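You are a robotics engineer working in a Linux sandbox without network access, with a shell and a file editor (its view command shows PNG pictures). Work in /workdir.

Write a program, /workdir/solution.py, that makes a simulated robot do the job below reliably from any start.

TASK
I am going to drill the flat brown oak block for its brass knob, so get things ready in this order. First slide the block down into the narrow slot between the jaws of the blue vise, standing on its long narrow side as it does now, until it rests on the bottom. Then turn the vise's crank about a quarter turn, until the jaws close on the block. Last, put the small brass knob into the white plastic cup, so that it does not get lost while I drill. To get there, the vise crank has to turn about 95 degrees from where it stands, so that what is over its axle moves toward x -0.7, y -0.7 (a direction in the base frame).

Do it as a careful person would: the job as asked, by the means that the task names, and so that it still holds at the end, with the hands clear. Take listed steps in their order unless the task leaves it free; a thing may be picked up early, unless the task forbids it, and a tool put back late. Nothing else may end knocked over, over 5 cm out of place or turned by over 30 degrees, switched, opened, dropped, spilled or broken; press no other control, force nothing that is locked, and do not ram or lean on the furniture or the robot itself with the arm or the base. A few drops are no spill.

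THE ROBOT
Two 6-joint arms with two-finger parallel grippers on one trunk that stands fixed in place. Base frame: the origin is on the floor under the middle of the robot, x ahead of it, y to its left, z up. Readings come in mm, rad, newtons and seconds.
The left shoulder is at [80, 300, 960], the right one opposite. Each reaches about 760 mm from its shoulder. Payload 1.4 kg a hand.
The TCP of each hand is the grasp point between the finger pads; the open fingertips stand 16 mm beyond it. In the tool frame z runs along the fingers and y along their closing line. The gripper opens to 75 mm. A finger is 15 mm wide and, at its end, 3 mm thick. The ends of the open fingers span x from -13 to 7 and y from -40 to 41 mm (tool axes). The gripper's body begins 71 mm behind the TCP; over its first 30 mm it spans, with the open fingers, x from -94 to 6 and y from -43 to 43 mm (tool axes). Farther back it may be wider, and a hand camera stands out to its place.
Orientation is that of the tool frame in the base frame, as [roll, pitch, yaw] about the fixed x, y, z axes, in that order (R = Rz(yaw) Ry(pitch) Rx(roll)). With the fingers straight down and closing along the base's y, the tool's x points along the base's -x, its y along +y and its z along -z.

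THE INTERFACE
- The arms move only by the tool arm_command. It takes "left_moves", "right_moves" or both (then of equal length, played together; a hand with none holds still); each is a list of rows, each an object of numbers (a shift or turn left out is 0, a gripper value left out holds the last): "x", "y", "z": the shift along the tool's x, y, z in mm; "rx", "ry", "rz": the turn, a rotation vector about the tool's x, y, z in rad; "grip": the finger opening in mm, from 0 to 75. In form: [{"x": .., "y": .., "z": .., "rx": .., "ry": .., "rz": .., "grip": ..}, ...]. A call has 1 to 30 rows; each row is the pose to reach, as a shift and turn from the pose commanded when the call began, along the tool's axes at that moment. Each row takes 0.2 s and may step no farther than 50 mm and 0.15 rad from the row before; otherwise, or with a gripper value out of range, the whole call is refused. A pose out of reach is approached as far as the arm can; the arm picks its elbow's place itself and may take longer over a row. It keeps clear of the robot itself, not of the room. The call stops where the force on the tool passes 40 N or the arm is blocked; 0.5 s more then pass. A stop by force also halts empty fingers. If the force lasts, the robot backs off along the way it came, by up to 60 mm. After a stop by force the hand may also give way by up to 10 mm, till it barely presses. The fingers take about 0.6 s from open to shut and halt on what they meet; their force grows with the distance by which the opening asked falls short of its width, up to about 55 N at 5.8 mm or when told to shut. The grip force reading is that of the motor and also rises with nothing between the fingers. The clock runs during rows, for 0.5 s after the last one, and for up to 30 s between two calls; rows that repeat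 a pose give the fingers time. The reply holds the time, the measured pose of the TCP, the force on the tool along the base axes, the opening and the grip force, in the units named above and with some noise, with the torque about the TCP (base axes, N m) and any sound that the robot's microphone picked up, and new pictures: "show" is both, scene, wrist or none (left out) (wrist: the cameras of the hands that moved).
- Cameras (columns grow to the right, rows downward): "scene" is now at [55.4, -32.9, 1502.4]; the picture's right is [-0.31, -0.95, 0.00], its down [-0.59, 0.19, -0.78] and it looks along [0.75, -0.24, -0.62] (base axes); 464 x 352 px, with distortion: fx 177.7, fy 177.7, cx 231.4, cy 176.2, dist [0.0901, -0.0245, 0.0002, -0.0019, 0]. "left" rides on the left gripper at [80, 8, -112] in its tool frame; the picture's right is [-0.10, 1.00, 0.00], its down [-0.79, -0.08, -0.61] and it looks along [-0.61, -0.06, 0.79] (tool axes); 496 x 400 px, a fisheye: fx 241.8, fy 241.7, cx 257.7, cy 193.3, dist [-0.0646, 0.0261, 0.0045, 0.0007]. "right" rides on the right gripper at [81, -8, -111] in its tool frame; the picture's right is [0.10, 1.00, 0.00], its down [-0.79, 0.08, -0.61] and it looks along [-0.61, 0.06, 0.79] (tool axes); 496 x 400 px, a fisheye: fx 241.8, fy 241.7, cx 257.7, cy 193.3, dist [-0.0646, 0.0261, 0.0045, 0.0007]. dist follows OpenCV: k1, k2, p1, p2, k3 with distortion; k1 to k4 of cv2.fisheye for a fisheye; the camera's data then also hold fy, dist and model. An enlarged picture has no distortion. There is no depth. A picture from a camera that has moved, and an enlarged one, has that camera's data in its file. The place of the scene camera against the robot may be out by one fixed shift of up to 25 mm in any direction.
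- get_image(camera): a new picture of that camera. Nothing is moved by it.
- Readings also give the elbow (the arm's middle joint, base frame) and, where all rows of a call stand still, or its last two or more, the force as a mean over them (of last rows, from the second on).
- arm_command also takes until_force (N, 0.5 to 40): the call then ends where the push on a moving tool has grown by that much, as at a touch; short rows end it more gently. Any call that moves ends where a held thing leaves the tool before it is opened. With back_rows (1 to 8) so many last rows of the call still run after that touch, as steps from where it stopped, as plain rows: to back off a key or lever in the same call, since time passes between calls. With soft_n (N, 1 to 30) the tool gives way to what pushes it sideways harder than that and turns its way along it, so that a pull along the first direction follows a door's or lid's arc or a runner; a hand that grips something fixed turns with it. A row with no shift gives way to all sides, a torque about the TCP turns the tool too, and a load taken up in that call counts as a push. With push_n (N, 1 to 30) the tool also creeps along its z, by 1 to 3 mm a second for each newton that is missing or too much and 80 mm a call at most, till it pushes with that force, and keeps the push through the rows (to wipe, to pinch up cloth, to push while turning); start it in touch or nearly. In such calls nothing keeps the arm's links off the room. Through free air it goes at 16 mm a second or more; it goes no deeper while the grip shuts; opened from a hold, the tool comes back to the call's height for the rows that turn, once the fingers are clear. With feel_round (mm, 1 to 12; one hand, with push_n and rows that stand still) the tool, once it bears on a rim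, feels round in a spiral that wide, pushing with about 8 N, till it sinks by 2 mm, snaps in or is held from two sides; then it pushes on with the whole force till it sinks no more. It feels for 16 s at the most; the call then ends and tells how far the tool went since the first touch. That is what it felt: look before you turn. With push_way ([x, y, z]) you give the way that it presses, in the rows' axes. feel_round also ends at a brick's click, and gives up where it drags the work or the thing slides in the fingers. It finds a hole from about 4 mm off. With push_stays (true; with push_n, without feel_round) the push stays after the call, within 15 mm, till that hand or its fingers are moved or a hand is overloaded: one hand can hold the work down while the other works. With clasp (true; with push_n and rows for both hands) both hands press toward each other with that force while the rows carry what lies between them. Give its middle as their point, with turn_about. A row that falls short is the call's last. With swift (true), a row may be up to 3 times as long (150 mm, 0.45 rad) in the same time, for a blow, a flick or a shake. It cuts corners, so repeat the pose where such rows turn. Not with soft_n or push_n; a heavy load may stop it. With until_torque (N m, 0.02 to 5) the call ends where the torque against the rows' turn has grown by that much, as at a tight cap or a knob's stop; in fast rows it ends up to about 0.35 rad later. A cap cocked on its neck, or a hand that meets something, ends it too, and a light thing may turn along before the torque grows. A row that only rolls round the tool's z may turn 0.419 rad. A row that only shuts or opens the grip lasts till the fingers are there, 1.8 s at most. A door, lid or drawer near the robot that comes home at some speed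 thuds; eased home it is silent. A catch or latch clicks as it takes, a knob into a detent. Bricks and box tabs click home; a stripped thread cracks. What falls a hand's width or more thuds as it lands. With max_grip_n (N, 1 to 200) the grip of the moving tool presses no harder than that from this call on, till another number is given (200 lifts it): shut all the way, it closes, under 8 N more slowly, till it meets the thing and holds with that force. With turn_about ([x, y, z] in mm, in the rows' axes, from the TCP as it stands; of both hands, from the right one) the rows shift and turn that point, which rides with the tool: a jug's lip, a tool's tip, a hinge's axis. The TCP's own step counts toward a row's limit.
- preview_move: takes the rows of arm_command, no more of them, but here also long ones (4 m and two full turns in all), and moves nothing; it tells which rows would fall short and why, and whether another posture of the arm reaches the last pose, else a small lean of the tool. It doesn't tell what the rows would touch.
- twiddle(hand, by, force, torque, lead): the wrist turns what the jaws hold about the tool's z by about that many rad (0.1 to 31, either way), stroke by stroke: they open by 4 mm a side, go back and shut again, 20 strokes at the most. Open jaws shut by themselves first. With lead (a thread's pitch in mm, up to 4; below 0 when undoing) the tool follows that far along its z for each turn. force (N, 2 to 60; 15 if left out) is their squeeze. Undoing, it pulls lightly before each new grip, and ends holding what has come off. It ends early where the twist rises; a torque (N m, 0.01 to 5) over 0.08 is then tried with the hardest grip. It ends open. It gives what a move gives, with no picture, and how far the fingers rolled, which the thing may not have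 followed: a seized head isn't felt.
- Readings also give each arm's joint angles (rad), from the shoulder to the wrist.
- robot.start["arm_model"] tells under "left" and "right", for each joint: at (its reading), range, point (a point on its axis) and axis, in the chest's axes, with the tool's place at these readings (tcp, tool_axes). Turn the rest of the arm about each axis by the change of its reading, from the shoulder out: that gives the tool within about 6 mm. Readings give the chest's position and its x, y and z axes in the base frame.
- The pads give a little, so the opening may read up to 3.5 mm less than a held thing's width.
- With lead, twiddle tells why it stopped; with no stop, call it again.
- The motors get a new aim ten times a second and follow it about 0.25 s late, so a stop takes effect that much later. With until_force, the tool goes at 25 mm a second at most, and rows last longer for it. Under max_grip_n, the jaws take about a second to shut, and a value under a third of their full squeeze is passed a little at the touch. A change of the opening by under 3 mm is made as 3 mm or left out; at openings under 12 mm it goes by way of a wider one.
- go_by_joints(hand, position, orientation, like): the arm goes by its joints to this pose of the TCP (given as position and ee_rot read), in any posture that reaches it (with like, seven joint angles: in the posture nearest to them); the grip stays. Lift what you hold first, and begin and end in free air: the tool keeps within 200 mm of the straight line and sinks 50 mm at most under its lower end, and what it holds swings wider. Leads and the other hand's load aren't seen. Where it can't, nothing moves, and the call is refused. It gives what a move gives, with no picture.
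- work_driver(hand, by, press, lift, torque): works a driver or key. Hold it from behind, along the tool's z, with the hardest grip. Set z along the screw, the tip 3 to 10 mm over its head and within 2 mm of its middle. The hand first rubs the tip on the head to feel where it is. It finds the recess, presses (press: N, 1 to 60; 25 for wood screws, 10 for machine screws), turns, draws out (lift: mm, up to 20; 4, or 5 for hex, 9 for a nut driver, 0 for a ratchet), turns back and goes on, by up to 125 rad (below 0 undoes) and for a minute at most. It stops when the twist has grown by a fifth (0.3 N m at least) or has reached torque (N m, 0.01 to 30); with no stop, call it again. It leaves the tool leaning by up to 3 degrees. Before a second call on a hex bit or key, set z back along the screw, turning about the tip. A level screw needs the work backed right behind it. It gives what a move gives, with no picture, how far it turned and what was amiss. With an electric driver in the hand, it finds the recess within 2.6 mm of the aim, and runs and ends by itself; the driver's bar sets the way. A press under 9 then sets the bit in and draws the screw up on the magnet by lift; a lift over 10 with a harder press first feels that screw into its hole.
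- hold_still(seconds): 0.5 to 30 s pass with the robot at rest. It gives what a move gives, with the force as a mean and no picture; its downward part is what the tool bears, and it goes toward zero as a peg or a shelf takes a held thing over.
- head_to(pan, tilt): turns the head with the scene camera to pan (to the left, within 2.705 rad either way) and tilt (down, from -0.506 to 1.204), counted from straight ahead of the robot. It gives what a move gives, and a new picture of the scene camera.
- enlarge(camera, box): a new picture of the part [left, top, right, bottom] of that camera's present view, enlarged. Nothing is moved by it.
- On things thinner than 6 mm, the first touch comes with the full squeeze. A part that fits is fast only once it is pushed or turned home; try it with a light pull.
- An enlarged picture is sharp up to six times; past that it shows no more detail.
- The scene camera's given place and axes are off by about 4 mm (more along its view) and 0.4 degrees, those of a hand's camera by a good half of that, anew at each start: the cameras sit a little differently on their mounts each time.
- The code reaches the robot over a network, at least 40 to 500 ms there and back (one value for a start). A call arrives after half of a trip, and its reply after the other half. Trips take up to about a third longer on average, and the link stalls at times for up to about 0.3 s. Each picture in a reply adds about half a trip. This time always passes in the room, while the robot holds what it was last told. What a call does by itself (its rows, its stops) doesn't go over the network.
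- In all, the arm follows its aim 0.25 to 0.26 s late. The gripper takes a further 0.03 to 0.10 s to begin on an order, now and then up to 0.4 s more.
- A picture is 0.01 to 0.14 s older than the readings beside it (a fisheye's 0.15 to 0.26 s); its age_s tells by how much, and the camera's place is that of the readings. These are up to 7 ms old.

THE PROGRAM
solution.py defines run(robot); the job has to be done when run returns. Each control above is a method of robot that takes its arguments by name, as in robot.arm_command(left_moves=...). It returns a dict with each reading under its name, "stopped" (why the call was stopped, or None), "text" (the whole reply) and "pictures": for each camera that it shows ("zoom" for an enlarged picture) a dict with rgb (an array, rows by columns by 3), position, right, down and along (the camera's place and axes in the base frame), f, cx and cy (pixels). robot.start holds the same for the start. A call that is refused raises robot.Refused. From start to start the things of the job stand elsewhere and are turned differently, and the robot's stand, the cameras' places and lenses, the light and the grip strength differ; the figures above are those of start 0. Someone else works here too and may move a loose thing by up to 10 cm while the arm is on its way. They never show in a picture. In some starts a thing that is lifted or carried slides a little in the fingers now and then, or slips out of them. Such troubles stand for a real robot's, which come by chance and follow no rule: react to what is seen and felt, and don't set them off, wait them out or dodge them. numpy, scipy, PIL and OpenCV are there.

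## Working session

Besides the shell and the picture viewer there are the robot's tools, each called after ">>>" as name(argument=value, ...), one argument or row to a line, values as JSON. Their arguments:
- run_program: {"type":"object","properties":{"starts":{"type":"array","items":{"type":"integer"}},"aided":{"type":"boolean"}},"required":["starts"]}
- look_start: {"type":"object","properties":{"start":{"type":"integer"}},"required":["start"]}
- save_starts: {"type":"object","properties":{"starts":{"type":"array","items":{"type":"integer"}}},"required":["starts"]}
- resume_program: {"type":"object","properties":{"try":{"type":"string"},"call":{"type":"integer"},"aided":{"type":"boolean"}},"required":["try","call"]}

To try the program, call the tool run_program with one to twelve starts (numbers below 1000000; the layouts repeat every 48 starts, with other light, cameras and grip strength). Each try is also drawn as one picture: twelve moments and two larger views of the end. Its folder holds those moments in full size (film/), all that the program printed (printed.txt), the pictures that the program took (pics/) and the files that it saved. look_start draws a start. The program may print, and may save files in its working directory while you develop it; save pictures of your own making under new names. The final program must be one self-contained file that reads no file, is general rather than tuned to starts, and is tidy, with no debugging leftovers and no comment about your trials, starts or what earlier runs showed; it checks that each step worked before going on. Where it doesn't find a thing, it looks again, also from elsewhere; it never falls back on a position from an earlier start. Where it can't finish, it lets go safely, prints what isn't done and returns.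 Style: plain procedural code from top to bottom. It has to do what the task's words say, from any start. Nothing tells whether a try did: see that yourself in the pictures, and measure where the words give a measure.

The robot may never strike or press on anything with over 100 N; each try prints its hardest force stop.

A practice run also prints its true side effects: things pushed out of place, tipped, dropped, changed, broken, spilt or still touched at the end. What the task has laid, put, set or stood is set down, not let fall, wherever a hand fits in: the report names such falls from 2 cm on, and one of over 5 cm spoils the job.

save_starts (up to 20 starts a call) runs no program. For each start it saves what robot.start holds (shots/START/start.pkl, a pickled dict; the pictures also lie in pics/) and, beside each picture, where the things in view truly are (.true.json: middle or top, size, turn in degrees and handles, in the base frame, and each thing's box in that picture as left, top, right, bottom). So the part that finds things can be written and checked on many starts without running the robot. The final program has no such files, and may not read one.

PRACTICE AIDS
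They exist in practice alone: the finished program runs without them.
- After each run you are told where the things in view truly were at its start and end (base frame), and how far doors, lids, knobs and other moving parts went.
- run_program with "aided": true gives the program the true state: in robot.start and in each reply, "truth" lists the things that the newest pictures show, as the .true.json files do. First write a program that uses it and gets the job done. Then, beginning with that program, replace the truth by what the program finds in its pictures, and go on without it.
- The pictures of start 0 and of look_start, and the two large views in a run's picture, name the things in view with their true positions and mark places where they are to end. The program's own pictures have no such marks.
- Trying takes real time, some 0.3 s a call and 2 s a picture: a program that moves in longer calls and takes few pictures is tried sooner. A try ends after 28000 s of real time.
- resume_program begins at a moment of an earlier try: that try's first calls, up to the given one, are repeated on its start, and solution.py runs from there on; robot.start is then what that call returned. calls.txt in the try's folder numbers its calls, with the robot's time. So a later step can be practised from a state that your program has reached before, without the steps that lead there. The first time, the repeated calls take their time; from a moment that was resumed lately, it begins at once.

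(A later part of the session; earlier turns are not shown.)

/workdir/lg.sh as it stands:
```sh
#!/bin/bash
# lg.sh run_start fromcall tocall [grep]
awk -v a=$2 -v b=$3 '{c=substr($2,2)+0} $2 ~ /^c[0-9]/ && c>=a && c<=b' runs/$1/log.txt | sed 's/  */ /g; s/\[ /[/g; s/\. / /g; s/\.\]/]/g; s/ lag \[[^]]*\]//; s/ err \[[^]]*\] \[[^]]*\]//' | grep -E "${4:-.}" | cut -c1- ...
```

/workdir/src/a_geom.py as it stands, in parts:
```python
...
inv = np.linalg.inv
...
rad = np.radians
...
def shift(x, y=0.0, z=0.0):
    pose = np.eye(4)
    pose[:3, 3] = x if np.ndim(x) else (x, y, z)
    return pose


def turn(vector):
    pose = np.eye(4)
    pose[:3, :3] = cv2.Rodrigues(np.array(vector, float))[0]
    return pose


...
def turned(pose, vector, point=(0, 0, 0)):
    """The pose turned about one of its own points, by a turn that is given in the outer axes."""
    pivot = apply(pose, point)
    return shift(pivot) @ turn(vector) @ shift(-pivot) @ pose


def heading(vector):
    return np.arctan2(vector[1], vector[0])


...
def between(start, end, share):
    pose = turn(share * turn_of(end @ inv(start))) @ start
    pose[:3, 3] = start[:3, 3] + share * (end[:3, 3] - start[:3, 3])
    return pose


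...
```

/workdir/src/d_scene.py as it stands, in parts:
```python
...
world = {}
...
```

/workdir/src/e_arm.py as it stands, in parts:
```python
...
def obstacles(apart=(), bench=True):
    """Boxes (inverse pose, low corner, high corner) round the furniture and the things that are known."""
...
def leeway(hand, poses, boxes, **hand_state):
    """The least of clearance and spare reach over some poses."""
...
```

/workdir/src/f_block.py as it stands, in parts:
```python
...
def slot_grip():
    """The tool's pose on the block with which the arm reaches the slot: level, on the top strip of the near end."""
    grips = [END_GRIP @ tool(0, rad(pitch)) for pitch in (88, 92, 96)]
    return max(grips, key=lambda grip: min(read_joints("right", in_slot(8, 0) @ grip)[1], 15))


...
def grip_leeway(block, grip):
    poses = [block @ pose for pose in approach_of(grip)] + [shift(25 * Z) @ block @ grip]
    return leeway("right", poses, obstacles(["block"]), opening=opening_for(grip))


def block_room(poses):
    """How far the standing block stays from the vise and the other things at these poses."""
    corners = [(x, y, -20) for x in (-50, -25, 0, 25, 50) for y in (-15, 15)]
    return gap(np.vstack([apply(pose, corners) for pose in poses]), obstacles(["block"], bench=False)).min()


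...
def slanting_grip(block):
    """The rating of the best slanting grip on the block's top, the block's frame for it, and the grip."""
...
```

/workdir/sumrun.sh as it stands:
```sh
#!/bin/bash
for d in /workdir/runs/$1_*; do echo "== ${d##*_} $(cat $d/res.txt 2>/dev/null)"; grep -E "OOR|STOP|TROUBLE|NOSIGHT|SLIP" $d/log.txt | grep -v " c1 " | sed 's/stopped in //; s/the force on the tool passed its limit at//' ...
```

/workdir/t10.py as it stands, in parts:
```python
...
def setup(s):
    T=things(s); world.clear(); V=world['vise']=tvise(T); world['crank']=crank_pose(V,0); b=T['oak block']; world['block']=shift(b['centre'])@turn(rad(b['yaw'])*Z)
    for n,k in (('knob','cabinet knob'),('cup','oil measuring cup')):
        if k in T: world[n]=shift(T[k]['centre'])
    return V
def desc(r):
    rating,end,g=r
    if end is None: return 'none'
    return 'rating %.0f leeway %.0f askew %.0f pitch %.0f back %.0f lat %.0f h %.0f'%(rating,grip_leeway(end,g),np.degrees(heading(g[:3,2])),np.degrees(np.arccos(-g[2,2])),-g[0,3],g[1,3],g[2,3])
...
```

>>> run_program(
  starts=[60,57,65,66,67,68,69,70],
  aided=true,
)

```text
start 60: the program ran to its end; ended at 143 s after 135 calls; force stops 0; side effects: none; picture: runs/047_start60/film.png
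truly, at the start (base frame, mm): oak block middle [647.0, -105.0, 917.0], turned 5.0 degrees; vise jaws top [731.0, 4.0, 958.0], turned -135.0 degrees; vise crank middle [625.0, 111.0, 960.0], turned to 0.0 degrees (shut 0.0, open 360.0); cabinet knob middle [524.0, -299.0, 893.0], turned -8.0 degrees; oil measuring cup middle [610.0, -385.0, 930.0], turned -94.0 degrees; drive sprocket middle [455.0, -436.0, 886.0], turned 45.0 degrees; drive sprocket middle [356.0, -535.0, 886.0], turned 45.0 degrees; rag cabinet top drawer middle [631.0, -349.0, 713.0], slid to -0.0 (shut 0.0, open 392.0); valve cover middle [504.0, -627.0, 902.0], turned 45.0 degrees; vise jaw middle [700.0, 36.0, 968.0], slid to 0.0 (shut 0.0, open 42.0)
truly, at the end (base frame, mm): oak block middle [734.0, 5.0, 995.0], turned 45.0 degrees; vise crank middle [604.0, 89.0, 929.0], turned to 92.2 degrees (shut 0.0, open 360.0); cabinet knob middle [712.0, -379.0, 897.0], turned -21.0 degrees; oil measuring cup middle [707.0, -376.0, 930.0], turned -94.0 degrees; drive sprocket middle [356.0, -535.0, 886.0], turned 45.0 degrees; drive sprocket middle [455.0, -436.0, 886.0], turned 45.0 degrees; valve cover middle [504.0, -627.0, 902.0], turned 45.0 degrees; washer heat dial middle [-1.0, -748.0, 800.0], turned to -0.0 degrees (shut 0.0, open 80.0)
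truly, parts that move: vise crank turns from 0 (shut) to 360 (open) degrees: 0 at the start, 0 to 92.3 on the way, 92.2 at the end; rag cabinet top drawer slides from 0 (shut) to 392 (open) mm: -0 at the start, -0 to -0 on the way, -0 at the end; vise jaw slides from 0 (shut) to 42 (open) mm: 0 at the start, 0 to 1.1 on the way, 1.1 at the end; washer heat dial turns from 0 (shut) to 80 (open) degrees: -0 at the start, -0 to -0 on the way, -0 at the end; spray bottle trigger turns from 0 (shut) to 20 (open) degrees: -0 at the start, -0 to -0 on the way, -0 at the end; rag cabinet second drawer slides from 0 (shut) to 392 (open) mm: 0 at the start, 0 to 0 on the way, 0 at the end; hand cleaner pump slides from 0 (shut) to 15 (open) mm: -0 at the start, -0 to -0 on the way, -0 at the end
Done.
t 141 calls 135

start 57: the program ran to its end; ended at 161 s after 132 calls; force stops 0; side effects: none; picture: runs/047_start57/film.png
truly, at the start (base frame, mm): oak block middle [630.0, -124.0, 917.0], turned 5.0 degrees; vise jaws top [731.0, 4.0, 958.0], turned -135.0 degrees; vise crank middle [625.0, 111.0, 960.0], turned to 0.0 degrees (shut 0.0, open 360.0); cabinet knob middle [566.0, -303.0, 893.0], turned 139.0 degrees; oil measuring cup middle [739.0, -220.0, 930.0], turned 46.0 degrees; drive sprocket middle [482.0, -409.0, 886.0], turned 45.0 degrees; drive sprocket middle [383.0, -508.0, 886.0], turned 45.0 degrees; rag cabinet top drawer middle [631.0, -349.0, 713.0], slid to -0.0 (shut 0.0, open 392.0); valve cover middle [532.0, -600.0, 902.0], turned 45.0 degrees; vise jaw middle [700.0, 36.0, 968.0], slid to 0.0 (shut 0.0, open 42.0)
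truly, at the end (base frame, mm): oak block middle [734.0, 4.0, 995.0], turned 45.0 degrees; vise crank middle [605.0, 89.0, 926.0], turned to 96.9 degrees (shut 0.0, open 360.0); cabinet knob middle [764.0, -216.0, 898.0], turned 79.0 degrees; oil measuring cup middle [747.0, -219.0, 930.0], turned 46.0 degrees; drive sprocket middle [383.0, -508.0, 886.0], turned 45.0 degrees; drive sprocket middle [482.0, -409.0, 886.0], turned 45.0 degrees; valve cover middle [532.0, -600.0, 902.0], turned 45.0 degrees; washer heat dial middle [-1.0, -748.0, 800.0], turned to -0.0 degrees (shut 0.0, open 80.0)
truly, parts that move: vise crank turns from 0 (shut) to 360 (open) degrees: 0 at the start, -0.2 to 96.9 on the way, 96.9 at the end; rag cabinet top drawer slides from 0 (shut) to 392 (open) mm: -0 at the start, -0 to -0 on the way, -0 at the end; vise jaw slides from 0 (shut) to 42 (open) mm: 0 at the start, 0 to 1.2 on the way, 1.1 at the end; washer heat dial turns from 0 (shut) to 80 (open) degrees: -0 at the start, -0 to -0 on the way, -0 at the end; spray bottle trigger turns from 0 (shut) to 20 (open) degrees: -0 at the start, -0 to -0 on the way, -0 at the end; rag cabinet second drawer slides from 0 (shut) to 392 (open) mm: 0 at the start, 0 to 0 on the way, 0 at the end; hand cleaner pump slides from 0 (shut) to 15 (open) mm: -0 at the start, -0 to -0 on the way, -0 at the end
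Done.
t 160 calls 132

start 65: the program ran to its end; ended at 188 s after 155 calls; force stops 0; side effects: none; picture: runs/047_start65/film.png
truly, at the start (base frame, mm): oak block middle [593.0, -226.0, 917.0], turned 75.0 degrees; vise jaws top [731.0, -66.0, 958.0], turned -135.0 degrees; vise crank middle [625.0, 40.0, 960.0], turned to 0.0 degrees (shut 0.0, open 360.0); cabinet knob middle [458.0, -414.0, 893.0], turned -20.0 degrees; oil measuring cup middle [709.0, -390.0, 930.0], turned -39.0 degrees; drive sprocket middle [400.0, -562.0, 886.0], turned 45.0 degrees; rag cabinet top drawer middle [631.0, -419.0, 713.0], slid to -0.0 (shut 0.0, open 392.0); drive sprocket middle [301.0, -661.0, 886.0], turned 45.0 degrees; vise jaw middle [700.0, -35.0, 968.0], slid to 0.0 (shut 0.0, open 42.0)
truly, at the end (base frame, mm): oak block middle [737.0, -68.0, 995.0], turned 45.0 degrees; vise crank middle [605.0, 18.0, 926.0], turned to 97.6 degrees (shut 0.0, open 360.0); cabinet knob middle [724.0, -389.0, 897.0], turned -71.0 degrees; oil measuring cup middle [712.0, -388.0, 930.0], turned -38.0 degrees; drive sprocket middle [301.0, -661.0, 886.0], turned 45.0 degrees; drive sprocket middle [400.0, -562.0, 886.0], turned 45.0 degrees; valve cover middle [449.0, -753.0, 902.0], turned 45.0 degrees
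truly, parts that move: vise crank turns from 0 (shut) to 360 (open) degrees: 0 at the start, -0.1 to 97.6 on the way, 97.6 at the end; rag cabinet top drawer slides from 0 (shut) to 392 (open) mm: -0 at the start, -0 to -0 on the way, -0 at the end; vise jaw slides from 0 (shut) to 42 (open) mm: 0 at the start, 0 to 1.2 on the way, 1.2 at the end; washer heat dial turns from 0 (shut) to 80 (open) degrees: -0 at the start, -0 to -0 on the way, -0 at the end; spray bottle trigger turns from 0 (shut) to 20 (open) degrees: -0 at the start, -0 to -0 on the way, -0 at the end; rag cabinet second drawer slides from 0 (shut) to 392 (open) mm: 0 at the start, 0 to 0 on the way, 0 at the end; hand cleaner pump slides from 0 (shut) to 15 (open) mm: -0 at the start, -0 to -0 on the way, -0 at the end
Done.
t 187 calls 155

start 66: the program ran to its end; ended at 185 s after 159 calls; force stops 0; side effects: none; picture: runs/047_start66/film.png
truly, at the start (base frame, mm): oak block middle [624.0, -127.0, 917.0], turned -146.0 degrees; vise jaws top [731.0, 4.0, 958.0], turned -135.0 degrees; vise crank middle [625.0, 111.0, 960.0], turned to 0.0 degrees (shut 0.0, open 360.0); cabinet knob middle [530.0, -226.0, 893.0], turned 59.0 degrees; oil measuring cup middle [779.0, -204.0, 930.0], turned -158.0 degrees; drive sprocket middle [403.0, -488.0, 886.0], turned 45.0 degrees; drive sprocket middle [502.0, -389.0, 886.0], turned 45.0 degrees; valve cover middle [552.0, -580.0, 902.0], turned 45.0 degrees; rag cabinet top drawer middle [631.0, -349.0, 713.0], slid to -0.0 (shut 0.0, open 392.0); vise jaw middle [700.0, 36.0, 968.0], slid to 0.0 (shut 0.0, open 42.0)
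truly, at the end (base frame, mm): oak block middle [735.0, 2.0, 995.0], turned -134.0 degrees; vise crank middle [605.0, 89.0, 927.0], turned to 96.6 degrees (shut 0.0, open 360.0); cabinet knob middle [797.0, -199.0, 897.0], turned 44.0 degrees; oil measuring cup middle [782.0, -204.0, 930.0], turned -158.0 degrees; drive sprocket middle [403.0, -488.0, 886.0], turned 45.0 degrees; drive sprocket middle [502.0, -389.0, 886.0], turned 45.0 degrees; valve cover middle [552.0, -580.0, 902.0], turned 45.0 degrees; washer heat dial middle [-1.0, -748.0, 800.0], turned to -0.0 degrees (shut 0.0, open 80.0)
truly, parts that move: vise crank turns from 0 (shut) to 360 (open) degrees: 0 at the start, -0.1 to 96.7 on the way, 96.6 at the end; rag cabinet top drawer slides from 0 (shut) to 392 (open) mm: -0 at the start, -0 to -0 on the way, -0 at the end; vise jaw slides from 0 (shut) to 42 (open) mm: 0 at the start, 0 to 1.2 on the way, 1.2 at the end; washer heat dial turns from 0 (shut) to 80 (open) degrees: -0 at the start, -0 to -0 on the way, -0 at the end; rag cabinet second drawer slides from 0 (shut) to 392 (open) mm: 0 at the start, 0 to 0 on the way, 0 at the end; hand cleaner pump slides from 0 (shut) to 15 (open) mm: -0 at the start, -0 to -0 on the way, -0 at the end
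Done.
t 184 calls 159

start 67: the program ran to its end; ended at 254 s after 214 calls; force stops 0; side effects: none; picture: runs/047_start67/film.png
truly, at the start (base frame, mm): oak block middle [561.0, -175.0, 917.0], turned 45.0 degrees; vise jaws top [767.0, 40.0, 958.0], turned -135.0 degrees; vise crank middle [660.0, 146.0, 960.0], turned to 0.0 degrees (shut 0.0, open 360.0); cabinet knob middle [488.0, -281.0, 893.0], turned -131.0 degrees; oil measuring cup middle [658.0, -365.0, 930.0], turned 59.0 degrees; drive sprocket middle [426.0, -465.0, 886.0], turned 45.0 degrees; drive sprocket middle [327.0, -564.0, 886.0], turned 45.0 degrees; valve cover middle [476.0, -655.0, 902.0], turned 45.0 degrees; rag cabinet top drawer middle [667.0, -313.0, 713.0], slid to -0.0 (shut 0.0, open 392.0); vise jaw middle [735.0, 71.0, 968.0], slid to 0.0 (shut 0.0, open 42.0)
truly, at the end (base frame, mm): oak block middle [770.0, 40.0, 995.0], turned 46.0 degrees; vise crank middle [640.0, 124.0, 927.0], turned to 95.6 degrees (shut 0.0, open 360.0); cabinet knob middle [662.0, -376.0, 897.0], turned -115.0 degrees; oil measuring cup middle [656.0, -367.0, 930.0], turned 60.0 degrees; drive sprocket middle [327.0, -564.0, 886.0], turned 45.0 degrees; drive sprocket middle [426.0, -465.0, 886.0], turned 45.0 degrees; valve cover middle [476.0, -655.0, 902.0], turned 45.0 degrees; washer heat dial middle [34.0, -713.0, 800.0], turned to -0.0 degrees (shut 0.0, open 80.0)
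truly, parts that move: vise crank turns from 0 (shut) to 360 (open) degrees: 0 at the start, 0 to 95.6 on the way, 95.6 at the end; rag cabinet top drawer slides from 0 (shut) to 392 (open) mm: -0 at the start, -0 to -0 on the way, -0 at the end; vise jaw slides from 0 (shut) to 42 (open) mm: 0 at the start, 0 to 1.2 on the way, 1.2 at the end; washer heat dial turns from 0 (shut) to 80 (open) degrees: -0 at the start, -0 to -0 on the way, -0 at the end; rag cabinet second drawer slides from 0 (shut) to 392 (open) mm: 0 at the start, 0 to 0 on the way, 0 at the end; spray bottle trigger turns from 0 (shut) to 20 (open) degrees: -0 at the start, -0 to -0 on the way, -0 at the end; hand cleaner pump slides from 0 (shut) to 15 (open) mm: -0 at the start, -0 to -0 on the way, -0 at the end
203.4 c170 SLIP knob 3.6 s after grip [  88.3 -414.2   21.1] | true [ 152.7 -310.6  -65. ]
Trouble: the knob has slipped out of the fingers
Done.
t 252 calls 214 203.4 c170 STOP row 5 (right hand): the held thing left the tool; the comma

start 68: the program ran to its end; ended at 144 s after 134 calls; force stops 0; side effects: none; picture: runs/047_start68/film.png
truly, at the start (base frame, mm): oak block middle [479.0, -273.0, 917.0], turned 10.0 degrees; vise jaws top [696.0, -31.0, 958.0], turned -135.0 degrees; vise crank middle [589.0, 75.0, 960.0], turned to 0.0 degrees (shut 0.0, open 360.0); cabinet knob middle [544.0, -349.0, 893.0], turned 62.0 degrees; oil measuring cup middle [500.0, -482.0, 930.0], turned 56.0 degrees; drive sprocket middle [363.0, -528.0, 886.0], turned 45.0 degrees; rag cabinet top drawer middle [596.0, -384.0, 713.0], slid to -0.0 (shut 0.0, open 392.0); vise jaw middle [664.0, 0.0, 968.0], slid to 0.0 (shut 0.0, open 42.0); valve cover middle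 [413.0, -718.0, 902.0], turned 45.0 degrees
truly, at the end (base frame, mm): oak block middle [700.0, -32.0, 995.0], turned 45.0 degrees; vise crank middle [569.0, 54.0, 926.0], turned to 96.7 degrees (shut 0.0, open 360.0); cabinet knob middle [495.0, -480.0, 897.0], turned 47.0 degrees; oil measuring cup middle [500.0, -482.0, 930.0], turned 56.0 degrees; drive sprocket middle [264.0, -626.0, 886.0], turned 45.0 degrees; drive sprocket middle [363.0, -528.0, 886.0], turned 45.0 degrees; valve cover middle [413.0, -718.0, 902.0], turned 45.0 degrees
truly, parts that move: vise crank turns from 0 (shut) to 360 (open) degrees: 0 at the start, 0 to 96.7 on the way, 96.7 at the end; rag cabinet top drawer slides from 0 (shut) to 392 (open) mm: -0 at the start, -0 to -0 on the way, -0 at the end; vise jaw slides from 0 (shut) to 42 (open) mm: 0 at the start, 0 to 1.2 on the way, 1.2 at the end; spray bottle trigger turns from 0 (shut) to 20 (open) degrees: -0 at the start, -0 to -0 on the way, -0 at the end; rag cabinet second drawer slides from 0 (shut) to 392 (open) mm: 0 at the start, 0 to 0 on the way, 0 at the end
Trouble: a pose is out of the arm's reach
Done.
t 144 calls 134

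start 69: the program ran to its end; ended at 246 s after 179 calls; force stops 0; side effects: none; picture: runs/047_start69/film.png
truly, at the start (base frame, mm): oak block middle [627.0, -134.0, 917.0], turned -132.0 degrees; vise jaws top [767.0, 40.0, 958.0], turned -135.0 degrees; vise crank middle [660.0, 146.0, 960.0], turned to 0.0 degrees (shut 0.0, open 360.0); cabinet knob middle [485.0, -262.0, 893.0], turned -172.0 degrees; oil measuring cup middle [711.0, -221.0, 930.0], turned 76.0 degrees; drive sprocket middle [497.0, -394.0, 886.0], turned 45.0 degrees; drive sprocket middle [398.0, -493.0, 886.0], turned 45.0 degrees; valve cover middle [547.0, -585.0, 902.0], turned 45.0 degrees; rag cabinet top drawer middle [667.0, -313.0, 713.0], slid to -0.0 (shut 0.0, open 392.0); vise jaw middle [735.0, 71.0, 968.0], slid to 0.0 (shut 0.0, open 42.0)
truly, at the end (base frame, mm): oak block middle [771.0, 40.0, 995.0], turned -133.0 degrees; vise crank middle [640.0, 124.0, 927.0], turned to 96.7 degrees (shut 0.0, open 360.0); cabinet knob middle [725.0, -218.0, 897.0], turned -156.0 degrees; oil measuring cup middle [712.0, -220.0, 930.0], turned 76.0 degrees; drive sprocket middle [398.0, -493.0, 886.0], turned 45.0 degrees; drive sprocket middle [497.0, -394.0, 886.0], turned 45.0 degrees; valve cover middle [547.0, -585.0, 902.0], turned 45.0 degrees; washer heat dial middle [34.0, -713.0, 800.0], turned to -0.0 degrees (shut 0.0, open 80.0)
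truly, parts that move: vise crank turns from 0 (shut) to 360 (open) degrees: 0 at the start, 0 to 96.7 on the way, 96.7 at the end; rag cabinet top drawer slides from 0 (shut) to 392 (open) mm: -0 at the start, -0 to -0 on the way, -0 at the end; vise jaw slides from 0 (shut) to 42 (open) mm: 0 at the start, 0 to 1.3 on the way, 1.3 at the end; washer heat dial turns from 0 (shut) to 80 (open) degrees: -0 at the start, -0 to -0 on the way, -0 at the end; rag cabinet second drawer slides from 0 (shut) to 392 (open) mm: 0 at the start, 0 to 0 on the way, 0 at the end; spray bottle trigger turns from 0 (shut) to 20 (open) degrees: -0 at the start, -0 to -0 on the way, -0 at the end
Done.
t 245 calls 179

start 70: the program ran to its end; ended at 222 s after 167 calls; force stops 0; side effects: none; picture: runs/047_start70/film.png
truly, at the start (base frame, mm): oak block middle [596.0, -139.0, 917.0], turned 45.0 degrees; vise jaws top [696.0, -31.0, 958.0], turned -135.0 degrees; vise crank middle [589.0, 75.0, 960.0], turned to 0.0 degrees (shut 0.0, open 360.0); cabinet knob middle [521.0, -316.0, 893.0], turned -102.0 degrees; oil measuring cup middle [616.0, -244.0, 930.0], turned 95.0 degrees; drive sprocket middle [462.0, -429.0, 886.0], turned 45.0 degrees; drive sprocket middle [363.0, -528.0, 886.0], turned 45.0 degrees; rag cabinet top drawer middle [596.0, -384.0, 713.0], slid to -0.0 (shut 0.0, open 392.0); valve cover middle [511.0, -620.0, 902.0], turned 45.0 degrees; vise jaw middle [664.0, 0.0, 968.0], slid to 0.0 (shut 0.0, open 42.0)
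truly, at the end (base frame, mm): oak block middle [700.0, -33.0, 995.0], turned 46.0 degrees; vise crank middle [569.0, 53.0, 926.0], turned to 97.2 degrees (shut 0.0, open 360.0); cabinet knob middle [619.0, -267.0, 897.0], turned -110.0 degrees; oil measuring cup middle [614.0, -265.0, 930.0], turned 103.0 degrees; drive sprocket middle [363.0, -528.0, 886.0], turned 45.0 degrees; drive sprocket middle [462.0, -429.0, 886.0], turned 45.0 degrees; valve cover middle [511.0, -620.0, 902.0], turned 45.0 degrees
truly, parts that move: vise crank turns from 0 (shut) to 360 (open) degrees: 0 at the start, -0.1 to 97.2 on the way, 97.2 at the end; rag cabinet top drawer slides from 0 (shut) to 392 (open) mm: -0 at the start, -0 to -0 on the way, -0 at the end; vise jaw slides from 0 (shut) to 42 (open) mm: 0 at the start, 0 to 1.3 on the way, 1.3 at the end; spray bottle trigger turns from 0 (shut) to 20 (open) degrees: -0 at the start, -0 to -0 on the way, -0 at the end; rag cabinet second drawer slides from 0 (shut) to 392 (open) mm: 0 at the start, 0 to 0 on the way, 0 at the end
 32.5 c30 SLIP block 2.0 s after grip [   8.1 -142.9   -1.4] yaw -0.0 tilt 2.3 | true [   7.1 -145.5  -41. ] yaw 4 tilt 0
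Trouble: the block has slipped out of the fingers
Done.
t 221 calls 167  32.5 c30 STOP row 3 (right hand): the held thing left the tool; the comman
```

```bash
cd /workdir; ./sumrun.sh 047; grep -B6 -A4 TROUBLE runs/047_start68/log.txt | sed 's/  */ /g' | cut -c1-190; echo; grep -E "cup" runs/047_start70/log.txt | sed 's/  */ /g; s/ err \[[^]]*\] \[[^]]*\]//' | cut -c1-220; grep -h "grip 0 ->" runs/047_*/log.txt | awk '{printf "%s ", $NF}'
```

```text
== start57 
== start60 
 92.5 c89 NOSIGHT crank sup 0.59 0.86 d [ 3.2 -3.   4.2] err [ 0.9 -6.6  2.7] [-0.7  3.3  0.7] angle 86.3 true 82.0 jaw 
== start65 
 29.7 c29 NOSIGHT block sup 0.51 0.88 0.22 0.91 d [ 1.8 -2.3  3.1] err [-1.8 12.6 20.2] [ 0.3  0.  -0.5] [  26.8 -218.8 
== start66 
== start67 
203.4 c170 STOP row 5 (right hand): the held thing left the tool; the commanded pose is now the measured one
203.4 c170 SLIP knob 3.6 s after grip [  88.3 -414.2   21.1] | true [ 152.7 -310.6  -65. ]
203.4 c170 TROUBLE in move the knob has slipped out of the fingers
== start68 
 88.2 c89 NOSIGHT crank sup 0.59 0.83 d [-2.5 -1.4  3.9] err [ 33.3 -16.6   3. ] [1.4 3.6 1.3] angle 84.7 true 84.3 jaw 
121.1 c114 TROUBLE in move a pose is out of the arm's reach
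== start69 
212.1 c153 NOSIGHT knob sup 0.00 0.04 d [0. 0. 0.] err [26.8 -0.   3.5] [-0.3  2.9 -3. ] [  12.  -413.6  -63.9] | true [
== start70 
 32.5 c30 STOP row 3 (right hand): the held thing left the tool; the commanded pose is now the measured one
 32.5 c30 SLIP block 2.0 s after grip [   8.1 -142.9   -1.4] yaw -0.0 tilt 2.3 | true [   7.1 -145.5  -41. ] yaw 4 tilt 
 32.5 c30 TROUBLE in move the block has slipped out of the fingers
167.7 c129 NOSIGHT crank sup 0.59 0.81 d [ 1.1 -5.2  1. ] err [ 7.8 -2.8 -2.4] [-0.2  4.  -2.1] angle 84.9 true 86.0 jaw
117.0 c109 move [ 115. -339. -55.] miss [ 0.8 -0.1 1.4] 0.2 lag [-2. 0. -1. -2. -4. -4.] F [-5. 2. -3.]
117.0 c110 sight knob sup 0.92 0.65 d [-0.3 0.1 -2. ] err [ 14.1 -13.6 5.6] [0.6 1.9 2.8] [ 121.3 -335.3 -65.3] | true [ 117.4 -332.2 -65. ] 
118.4 c111 move [ 117. -339. -67.] miss [0.6 0.1 7. ] 0.3 lag [-2. 0. -1. -2. -4. -4.] F [1. 0. 5.]
118.4 c112 sight knob sup 0.92 0.62 d [-0.2 0.1 1.4] err [ 13.9 -13.5 7. ] [0.5 1.5 2.9] [ 121. -335.5 -65.6] | true [ 117.4 -332.2 -65. ] 
119.6 c113 grip 0 -> 30.4
121.1 c114 move [ 114. -342. -26.] miss [ 1. 1.2 -1.7] 0.3 lag [-1. -7. -9. 4. -2. -4.] F [ 6. 1. -0.]
121.1 c114 TROUBLE in move a pose is out of the arm's reach
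127.3 c116 travel right [-4. -3. 19. -9. -0. -3.]
127.3 c118 find cup True [ 179.3 -457.9 -26.9] | true [ 180.3 -457.4 -28. ]
131.6 c120 move [ 109. -487. 79.] miss [ 1.4 0.6 -0.7] 0.2 lag [ 2. -0. -11. 6. -4. -0.] F [-8. 3. -5.]
131.6 c121 sight cup sup 0.99 0.82 d [ 2.2 1.9 -2.2] err [ 16.1 -11.6 4.8] [1.8 1.8 2.4] [ 179.4 -457.9 -27.1] | true [ 180.3 -457.4 -28. ] KNOB [ 110.1 -480.5 69.4] | true [ 108.9 -479.3 72

 8.3 c10 find cup True [ 92.8 -207.8 -26.8] | true [ 94. -207. -28.]
185.2 c138 find cup True [ 105.8 -224.1 -26.7] | true [ 107.5 -223.3 -28. ]
204.4 c153 sight cup sup 0.95 0.89 d [ 5.6 -1.8 0.5] [ 106.2 -224.7 -26.9] | true [ 107.5 -223.3 -28. ] KNOB [ 61.9 -274.5 73.9] | true [ 62.9 -274.9 74. ]
207.6 c156 sight cup sup 0.95 0.78 d [-0.2 1.7 0.1] [ 107.3 -224.5 -27.5] | true [ 107.5 -223.3 -28. ] KNOB [ 105.3 -221.1 61.1] | true [ 105.4 -221.2 62. ]
220.9 c165 find cup True [ 105.9 -224.1 -26.6] | true [ 107.5 -223.3 -28. ]
29.4 20.4 30.0 29.5 20.2 30.8 29.5 29.5 20.2 30.5 29.7 29.4 20.1 30.0 29.7 29.7 29.2 20.2 29.9 30.8 29.4 20.4 30.4 29.5 29.5 29.5 20.2 30.5 29.6 29.6 29.6 20.1 30.0 
```

```bash
cd /workdir && ./lg.sh 047_start70 10 75 'move|plan|travel|grip|rel|find|PUSH|SLIP' | cut -c1-140
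```

```text
 8.3 c10 find cup True [92.8 -207.8 -26.8] | true [94 -207 -28]
 8.3 c12 find knob True [78.8 -325.3 -65 ] | true [77.8 -325.1 -65 ]
 8.3 c15 find block True [2.4 -149.3 -37.4] yaw -0.8 tilt 0.0 | true [5.7 -146.9 -41 ] yaw 0 tilt 0
 8.3 c15 plan askew 0 pitch 40 back -0 to [30 -160 -37.4]
 15.1 c16 grip 58.0 -> 58.1
 20.3 c17 travel right [-3 21 -38 22 -3 -5]
 22.1 c19 move [3 -168 40] miss [1 0.4 2.4] 0.2 F [-6 -1 -0]
 24.3 c21 move [4 -149 -4] miss [1.3 -0.4 -0.3] 0.3 F [1 -1 2]
 27.5 c25 move [4 -149 -4] miss [-0.2 0.3 -1.6] 0.2 F [-2 -0 -1]
 28.8 c27 move [4 -148 -4] miss [-0.7 0.4 -0.4] 0.2 F [-3 0 -2]
 30.5 c29 grip 0 -> 29.6
 32.5 c30 SLIP block 2.0 s after grip [8.1 -142.9 -1.4] yaw -0.0 tilt 2.3 | true [7.1 -145.5 -41 ] yaw 4 tilt 0
 32.5 c30 TROUBLE in move the block has slipped out of the fingers
 33.6 c31 grip 50 -> 49.8
 41.1 c33 travel right [-0 -10 24 -18 7 4]
 41.1 c36 find block True [6.7 -145.6 -40.6] yaw 4.7 tilt 0.0 | true [7.1 -145.5 -41 ] yaw 4 tilt 0
 41.1 c36 plan askew 0 pitch 40 back -0 to [30 -220 -40.6]
 45.2 c37 grip 58.0 -> 57.8
 50.3 c38 travel right [3 19 -37 25 -6 -5]
 53.0 c41 move [8 -165 37] miss [-0.8 1 -3.4] 0.4 F [2 -0 -1]
 56.9 c45 move [6 -146 -6] miss [0.1 -0.1 -1.1] 0.2 F [-7 -1 -2]
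 58.6 c47 grip 0 -> 29.6
 60.0 c48 move [7 -146 17] miss [0.4 0.5 1.8] 0.3 F [-7 -1 -4]
 63.1 c49 move [30 -220 16] miss [-0.8 1.2 -4.4] 1.1 F [7 1 -0]
 64.9 c52 move [29 -219 4] miss [-0.7 -1.1 -0.4] 0.6 F [6 1 -1]
 66.2 c53 move [29 -219 -4] miss [-1.2 -1.3 4.3] 0.2 F [7 1 4]
 68.2 c54 grip 55 -> 54.7
 68.2 c54 released
 75.9 c56 travel right [2 4 3 0 -4 -8]
 75.9 c59 find block True [30.3 -221.5 -40.6] yaw -45.4 tilt 0.0 | true [30.4 -221.2 -41 ] yaw -45 tilt 0
 79.0 c60 grip 58.0 -> 57.8
 86.6 c62 travel right [2 -5 -1 -6 9 -0]
 88.4 c64 move [-32 -284 -6] miss [-1 1 1.1] 0.5 F [-4 0 2]
 91.3 c67 move [1 -252 -9] miss [0.5 0.6 -0 ] 0.3 F [-2 -0 1]
 94.6 c71 move [1 -253 -9] miss [-0.4 0.5 0.2] 0.3 F [-1 -2 4]
 96.0 c73 move [0 -254 -9] miss [1.1 0 0.3] 0.1 F [0 -0 -6]
 97.7 c75 grip 0 -> 29.6
```

View /workdir/runs/047_start70/film.png

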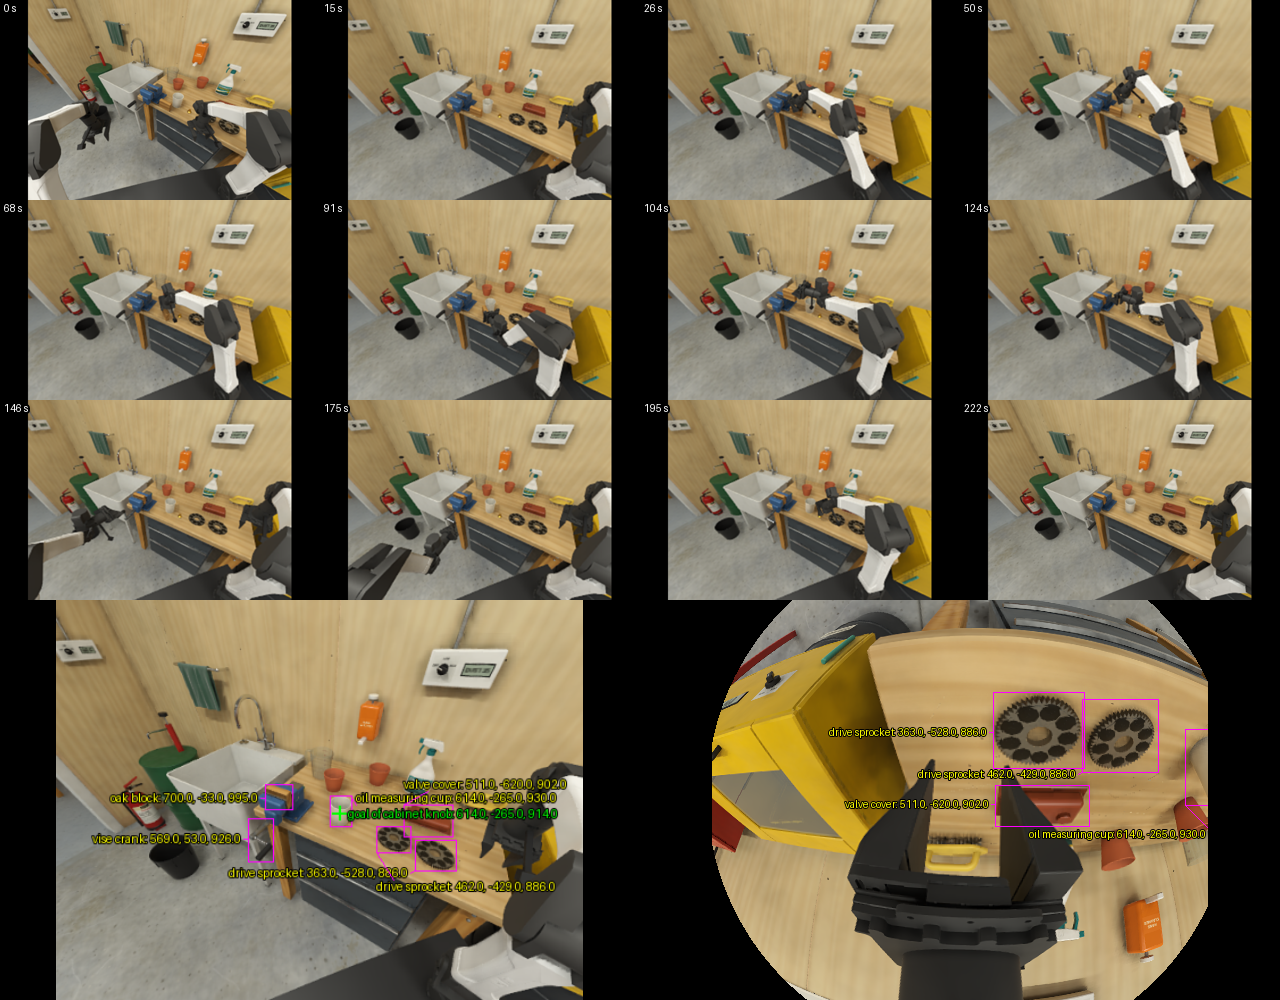

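```bash
cd /workdir && cat t10.py; cat t12.py | head -50
```

```text
from lib import *
from lay import things
def setup(s):
    T=things(s); world.clear(); V=world['vise']=tvise(T); world['crank']=crank_pose(V,0); b=T['oak block']; world['block']=shift(b['centre'])@turn(rad(b['yaw'])*Z)
    for n,k in (('knob','cabinet knob'),('cup','oil measuring cup')):
        if k in T: world[n]=shift(T[k]['centre'])
    return V
def desc(r):
    rating,end,g=r
    if end is None: return 'none'
    return 'rating %.0f leeway %.0f askew %.0f pitch %.0f back %.0f lat %.0f h %.0f'%(rating,grip_leeway(end,g),np.degrees(heading(g[:3,2])),np.degrees(np.arccos(-g[2,2])),-g[0,3],g[1,3],g[2,3])
if __name__=='__main__':
  for s in range(36):
    V=setup(s); g=slot_grip(); lv=max(grip_leeway(e,g) for e in ends_of(world['block']))
    print(s,'level %.0f'%lv, '' if lv>12 else desc(slanting_grip(world["block"]))+' | push %.0f'%pushing_plan()[0])
  V=setup(30); b=world['block']; e=pushing_plan()[1]
  for a in range(0,35,4):
    world['block']=turned(e,rad(a)*Z,(-60,0,0)); print(a,(inv(V)@world['block'])[:2,3],desc(slanting_grip(world["block"])))
from t10 import *
from multiprocessing import Pool
def sim(k):
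    rg=np.random.default_rng(k); wide=k>=1000
    while 1:
        s=int(rg.integers(36)); V=setup(s); b=inv(V)@world['block']
        if wide:
            a=rg.uniform(0,6.3); r=rg.uniform(30,100); x,y=b[0,3]+r*np.cos(a),b[1,3]+r*np.sin(a); yaw=heading(b[:3,0])+rg.uniform(-.5,.5)
            if x<0: continue
        else: x,y,yaw=rg.uniform(5,26),rg.uniform(-354,-127),rg.uniform(0,np.pi)
        world['block']=V@shift(x,y,b[2,3])@turn(yaw*Z)
        if block_room([world['block']])>20: break
    H=[]; head='%4d L%2d (%3.0f,%4.0f) %4.0f:'%(k,s,x,y,np.degrees(wrap(yaw,np.pi)))
    for n in range(5):
        g=slot_grip(); lv=max(grip_leeway(e,g) for e in ends_of(world['block']))
        if lv>12: return 'ok',head,H
        r=slanting_grip(world['block']); p=pushing_plan()
        if r[0]>-3 or r[0]>p[0]:
            H.append('turn%.0f'%r[0])
            if r[0]<-12: return 'BADGRIP',head,H+[desc(r)]
            world['block']=turning_place(r[1],r[2])
        else:
            H.append('push%.0f'%p[0])
            if p[0]<-15: return 'NOPUSH',head,H
            a,b=p[3][0][:3,3],p[3][-1][:3,3]; sw=np.sign(b[1]-a[1])*norm(b-a)/88
            world['block']=turned(p[1],1.3*sw*Z,(-58,0,0))
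    return 'LOOP',head,H
if __name__=='__main__':
  for base in (0,1000):
    R=Pool().map(sim,range(base,base+int(sys.argv[1])))
    from collections import Counter
    print(Counter((r[0],' '.join(h[:4] for h in r[2][:3])) for r in R))
    for r in R:
        if r[0]!='ok': print(*r)
```

```bash
cd /workdir && cat lib.py | head -20; cat > t16.py <<'E'
from t10 import *
V=setup(22)
world['block']=V@shift(6.7,-145.6,-40.6)@turn(rad(94.7)*Z)
r,end,grip=slanting_grip(world['block']); print(desc((r,end,grip)), np.degrees(heading((inv(V)@end)[:3,0])), (inv(V)@world['cup'])[:3,3],(inv(V)@world['knob'])[:3,3])
vise, level, boxes = world["vise"], slot_grip(), obstacles(["block"])
square = turned(grip, -heading(grip[:3, 2]) * Z)
here = inv(vise) @ end
for n in (15,30):
  for along in np.arange(-380,-120,20):
    s=''
    for yaw in rad((-10, 5, 20, 35, 45,55,65)):
        place = vise @ shift(n, along, here[2, 3]) @ turn(yaw * Z)
        way = [shift(20 * Z) @ between(end, place, share) for share in (0.25, 0.5, 0.75)] + [place]
        s+=' | %3.0f %3.0f %3.0f %3.0f'%(grip_leeway(place, level), grip_leeway(place, square) + 5, block_room(way),leeway("right", [pose @ square for pose in way], boxes) + 10)
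    print(n,along,s)
E
python3 t16.py
```

```text
import glob,json,time,sys
exec(''.join(open(f).read() for f in sorted(glob.glob('/workdir/src/[a-z]_*.py'))))
def load(f):
    c=json.load(open(f.replace('.png','.json')))
    c['rgb']=cv2.imread(f)[:,:,::-1].copy(); return view_of(c)
def draw(v,shapes,poses,cam=None,sc=1,im=None,col=None):
    if im is None: im=cv2.resize(np.asarray(v['rgb'])[:,:,::-1],None,fx=sc,fy=sc,interpolation=cv2.INTER_CUBIC)
    m=outline(v,shapes,inv(v['pose'] if cam is None else cam)@np.array(poses),4/sc**.5)
    if len(m['body']):
      o,g=edge_offsets(v,m,2)
      for u,k in zip(m['pixel'],g&(abs(o)<1.8)): cv2.circle(im,(int(round(((u[0]+.5)*sc-.5)*4)),int(round(((u[1]+.5)*sc-.5)*4))),4,col or ((0,255,0) if k else (0,0,255)),-1,cv2.LINE_AA,2)
    return im
def tile(ims,cols):
    H=max(i.shape[0] for i in ims); W=max(i.shape[1] for i in ims)
    M=np.zeros((H*((len(ims)+cols-1)//cols),W*min(cols,len(ims)),3),np.uint8)
    for k,i in enumerate(ims): M[k//cols*H:k//cols*H+i.shape[0],k%cols*W:k%cols*W+i.shape[1]]=i
    return M
def tvise(T):
    v=np.array(T['vise jaws']['top'],float)
    for c in [(731.3,-66.4),(731.3,4.3),(695.9,-31.1),(766.6,39.6),(564,270)]:
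rating 1 leeway 5 askew 0 pitch 40 back -0 lat 0 h 22 94.7 [  94. -207.  -28.] [  77.8 -325.1  -65. ]
15 -380  | -142  45   7   1 | -10  48   5   2 |  36  52   4   0 |  40  52   4  -1 |  19  52   5  -1 |  28  52   9  -1 |   3  52  13  -1
15 -360  | -142  37   0   2 |  -9  43   0  -0 |  36  49   0  -1 |  37  52   5  -1 |  37  50   4  -0 |  28  46   2  -0 |   3  42   8  -0
15 -340  | -142  39   0  -1 |  -9  45   0  -1 |  36  50   0   1 |  36  43   0  -0 |  35  39   4  -0 |  28  35  10  -1 |   3  32  13  -1
15 -320  | -141  40   0   1 |  -9  45   0   1 |  36  39   0  -0 |  36  33   2  -1 |  35  30   6  -1 |  28  28  11  -0 |   3  27  13  -0
15 -300  | -141  32   0   0 |  -8  39   0  -1 |  36  33   2  -0 |  38  30   3   0 |  36  30   2   0 |  28  31   2  -0 |   3  33   5  -0
15 -280  | -146  21   0   1 |  -8  31   0   1 |  37  39   0   1 |  41  39   0  -0 |  38  39   0  -0 |  28  41   0  -1 |   3  41   5  -1
15 -260  | -161   7   0   2 |  -8  23   0   0 |  37  32   0  -0 |  42  41   0  -1 |  39  38   0  -0 |  28  32   0  -1 |   3  27   0  -1
15 -240  | -186 -18   0   0 |  -7  21   0   0 |  37  30   0   1 |  45  30   0  -1 |  40  24   0  -1 |  28  18   0  -0 |   3  13   2  -1
15 -220  | -206 -31   0   3 |  -7  24   0   2 |  37  25   0   2 |  48  16   0   0 |  42  10   0  -1 |  28   4   0  -1 |   3  -2   8  -1
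15 -200  | -205 -30   0   6 |  -7  10   0   5 |  37  11   0   1 |  42   2   0   3 |  36  -4   4  -1 |  28  -5   8  -3 |   3  -8  13  -3
15 -180  | -204 -42   0   3 |  -7  -6   0   7 |  37   7   0   3 |  36  -1  10   2 |  29  -2  18  -3 |  21  -6  21  -3 |   3  -6  20  -3
15 -160  | -203 -59   0 -15 |  -6 -22   4   9 |  37   8  12   8 |  35   4  24   1 |  27   4  30   1 |  19   3  28  -0 |   3  -1  26  -1
15 -140  | -203 -75  12 -33 |  -6 -39  18  -2 |  37  -8  27  15 |  37  15  27  15 |  29  15  22  12 |  22  10  18   6 |   3   7  16   4
30 -380  | -136  37   2  -1 |  -3  39   0  -1 |  38  44   0  -1 |  38  50   0  -1 |  36  52   0  -1 |  13  52   2  -1 | -12  48   5  -1
30 -360  | -136  29   0  -1 |  -3  32   0  -1 |  39  37   0  -1 |  36  44   0  -1 |  36  42   0  -1 |  13  38   0  -1 | -12  35   0  -1
30 -340  | -136  31   0  -1 |  -3  35   0  -1 |  41  40   0  -1 |  36  35   0  -1 |  35  32   0  -1 |  13  29   2  -1 | -12  27   3  -1
30 -320  | -136  40   0  -1 |  -3  37   0  -0 |  44  31   0  -1 |  37  27   0  -1 |  35  26   1  -1 |  13  25   4  -1 | -12  25   5  -1
30 -300  | -136  30   0  -1 |  -2  29   0  -1 |  46  26   0  -1 |  39  26   0  -1 |  36  26   0  -0 |  13  26   0  -0 | -12  28   0  -1
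30 -280  | -141  15   0  -1 |  -2  21   0  -1 |  45  28   0  -0 |  41  31   0  -1 |  36  32   0  -1 |  13  33   0  -1 | -12  33   0  -1
30 -260  | -156   1   0   0 |  -2   8   0  -0 |  45  17   0  -1 |  42  27   0  -1 |  36  28   0  -1 |  13  22   0  -1 | -12  16   0  -1
30 -240  | -181 -28   0  -0 |  -2   6   0  -1 |  44  15   0  -1 |  45  20   0  -1 |  36  14   0  -1 |  13   8   0  -1 | -12   2   0  -1
30 -220  | -202 -27   0   1 |  -2  10   0  -1 |  44  15   0  -1 |  44   6   0  -1 |  36  -1   0  -1 |  13  -7   0  -3 | -12  -8   0  -3
30 -200  | -202 -28   0   2 |  -2   7   0  -1 |  37   1   0  -1 |  30  -8   0  -2 |  25  -8   0  -3 |  13  -8   0  -3 | -12  -8   2  -3
30 -180  | -201 -45   0  -1 |  -2  -9   0   1 |  32  -6   0  -3 |  21  -8   0  -3 |  14  -8   7  -3 |   6  -8   8  -3 | -12  -8   8  -3
30 -160  | -200 -61   0 -19 |  -2 -26   0   3 |  31  -5   3  -1 |  20  -7  17  -3 |  12  -6  22  -3 |   4  -8  20  -3 | -12  -8  15  -3
30 -140  | -199 -78   1 -37 |  -2 -42  10  -6 |  35 -11  23   6 |  23   7  27   4 |  15   3  22  -0 |   8  -1  18  -3 | -12  -3  16  -3
```

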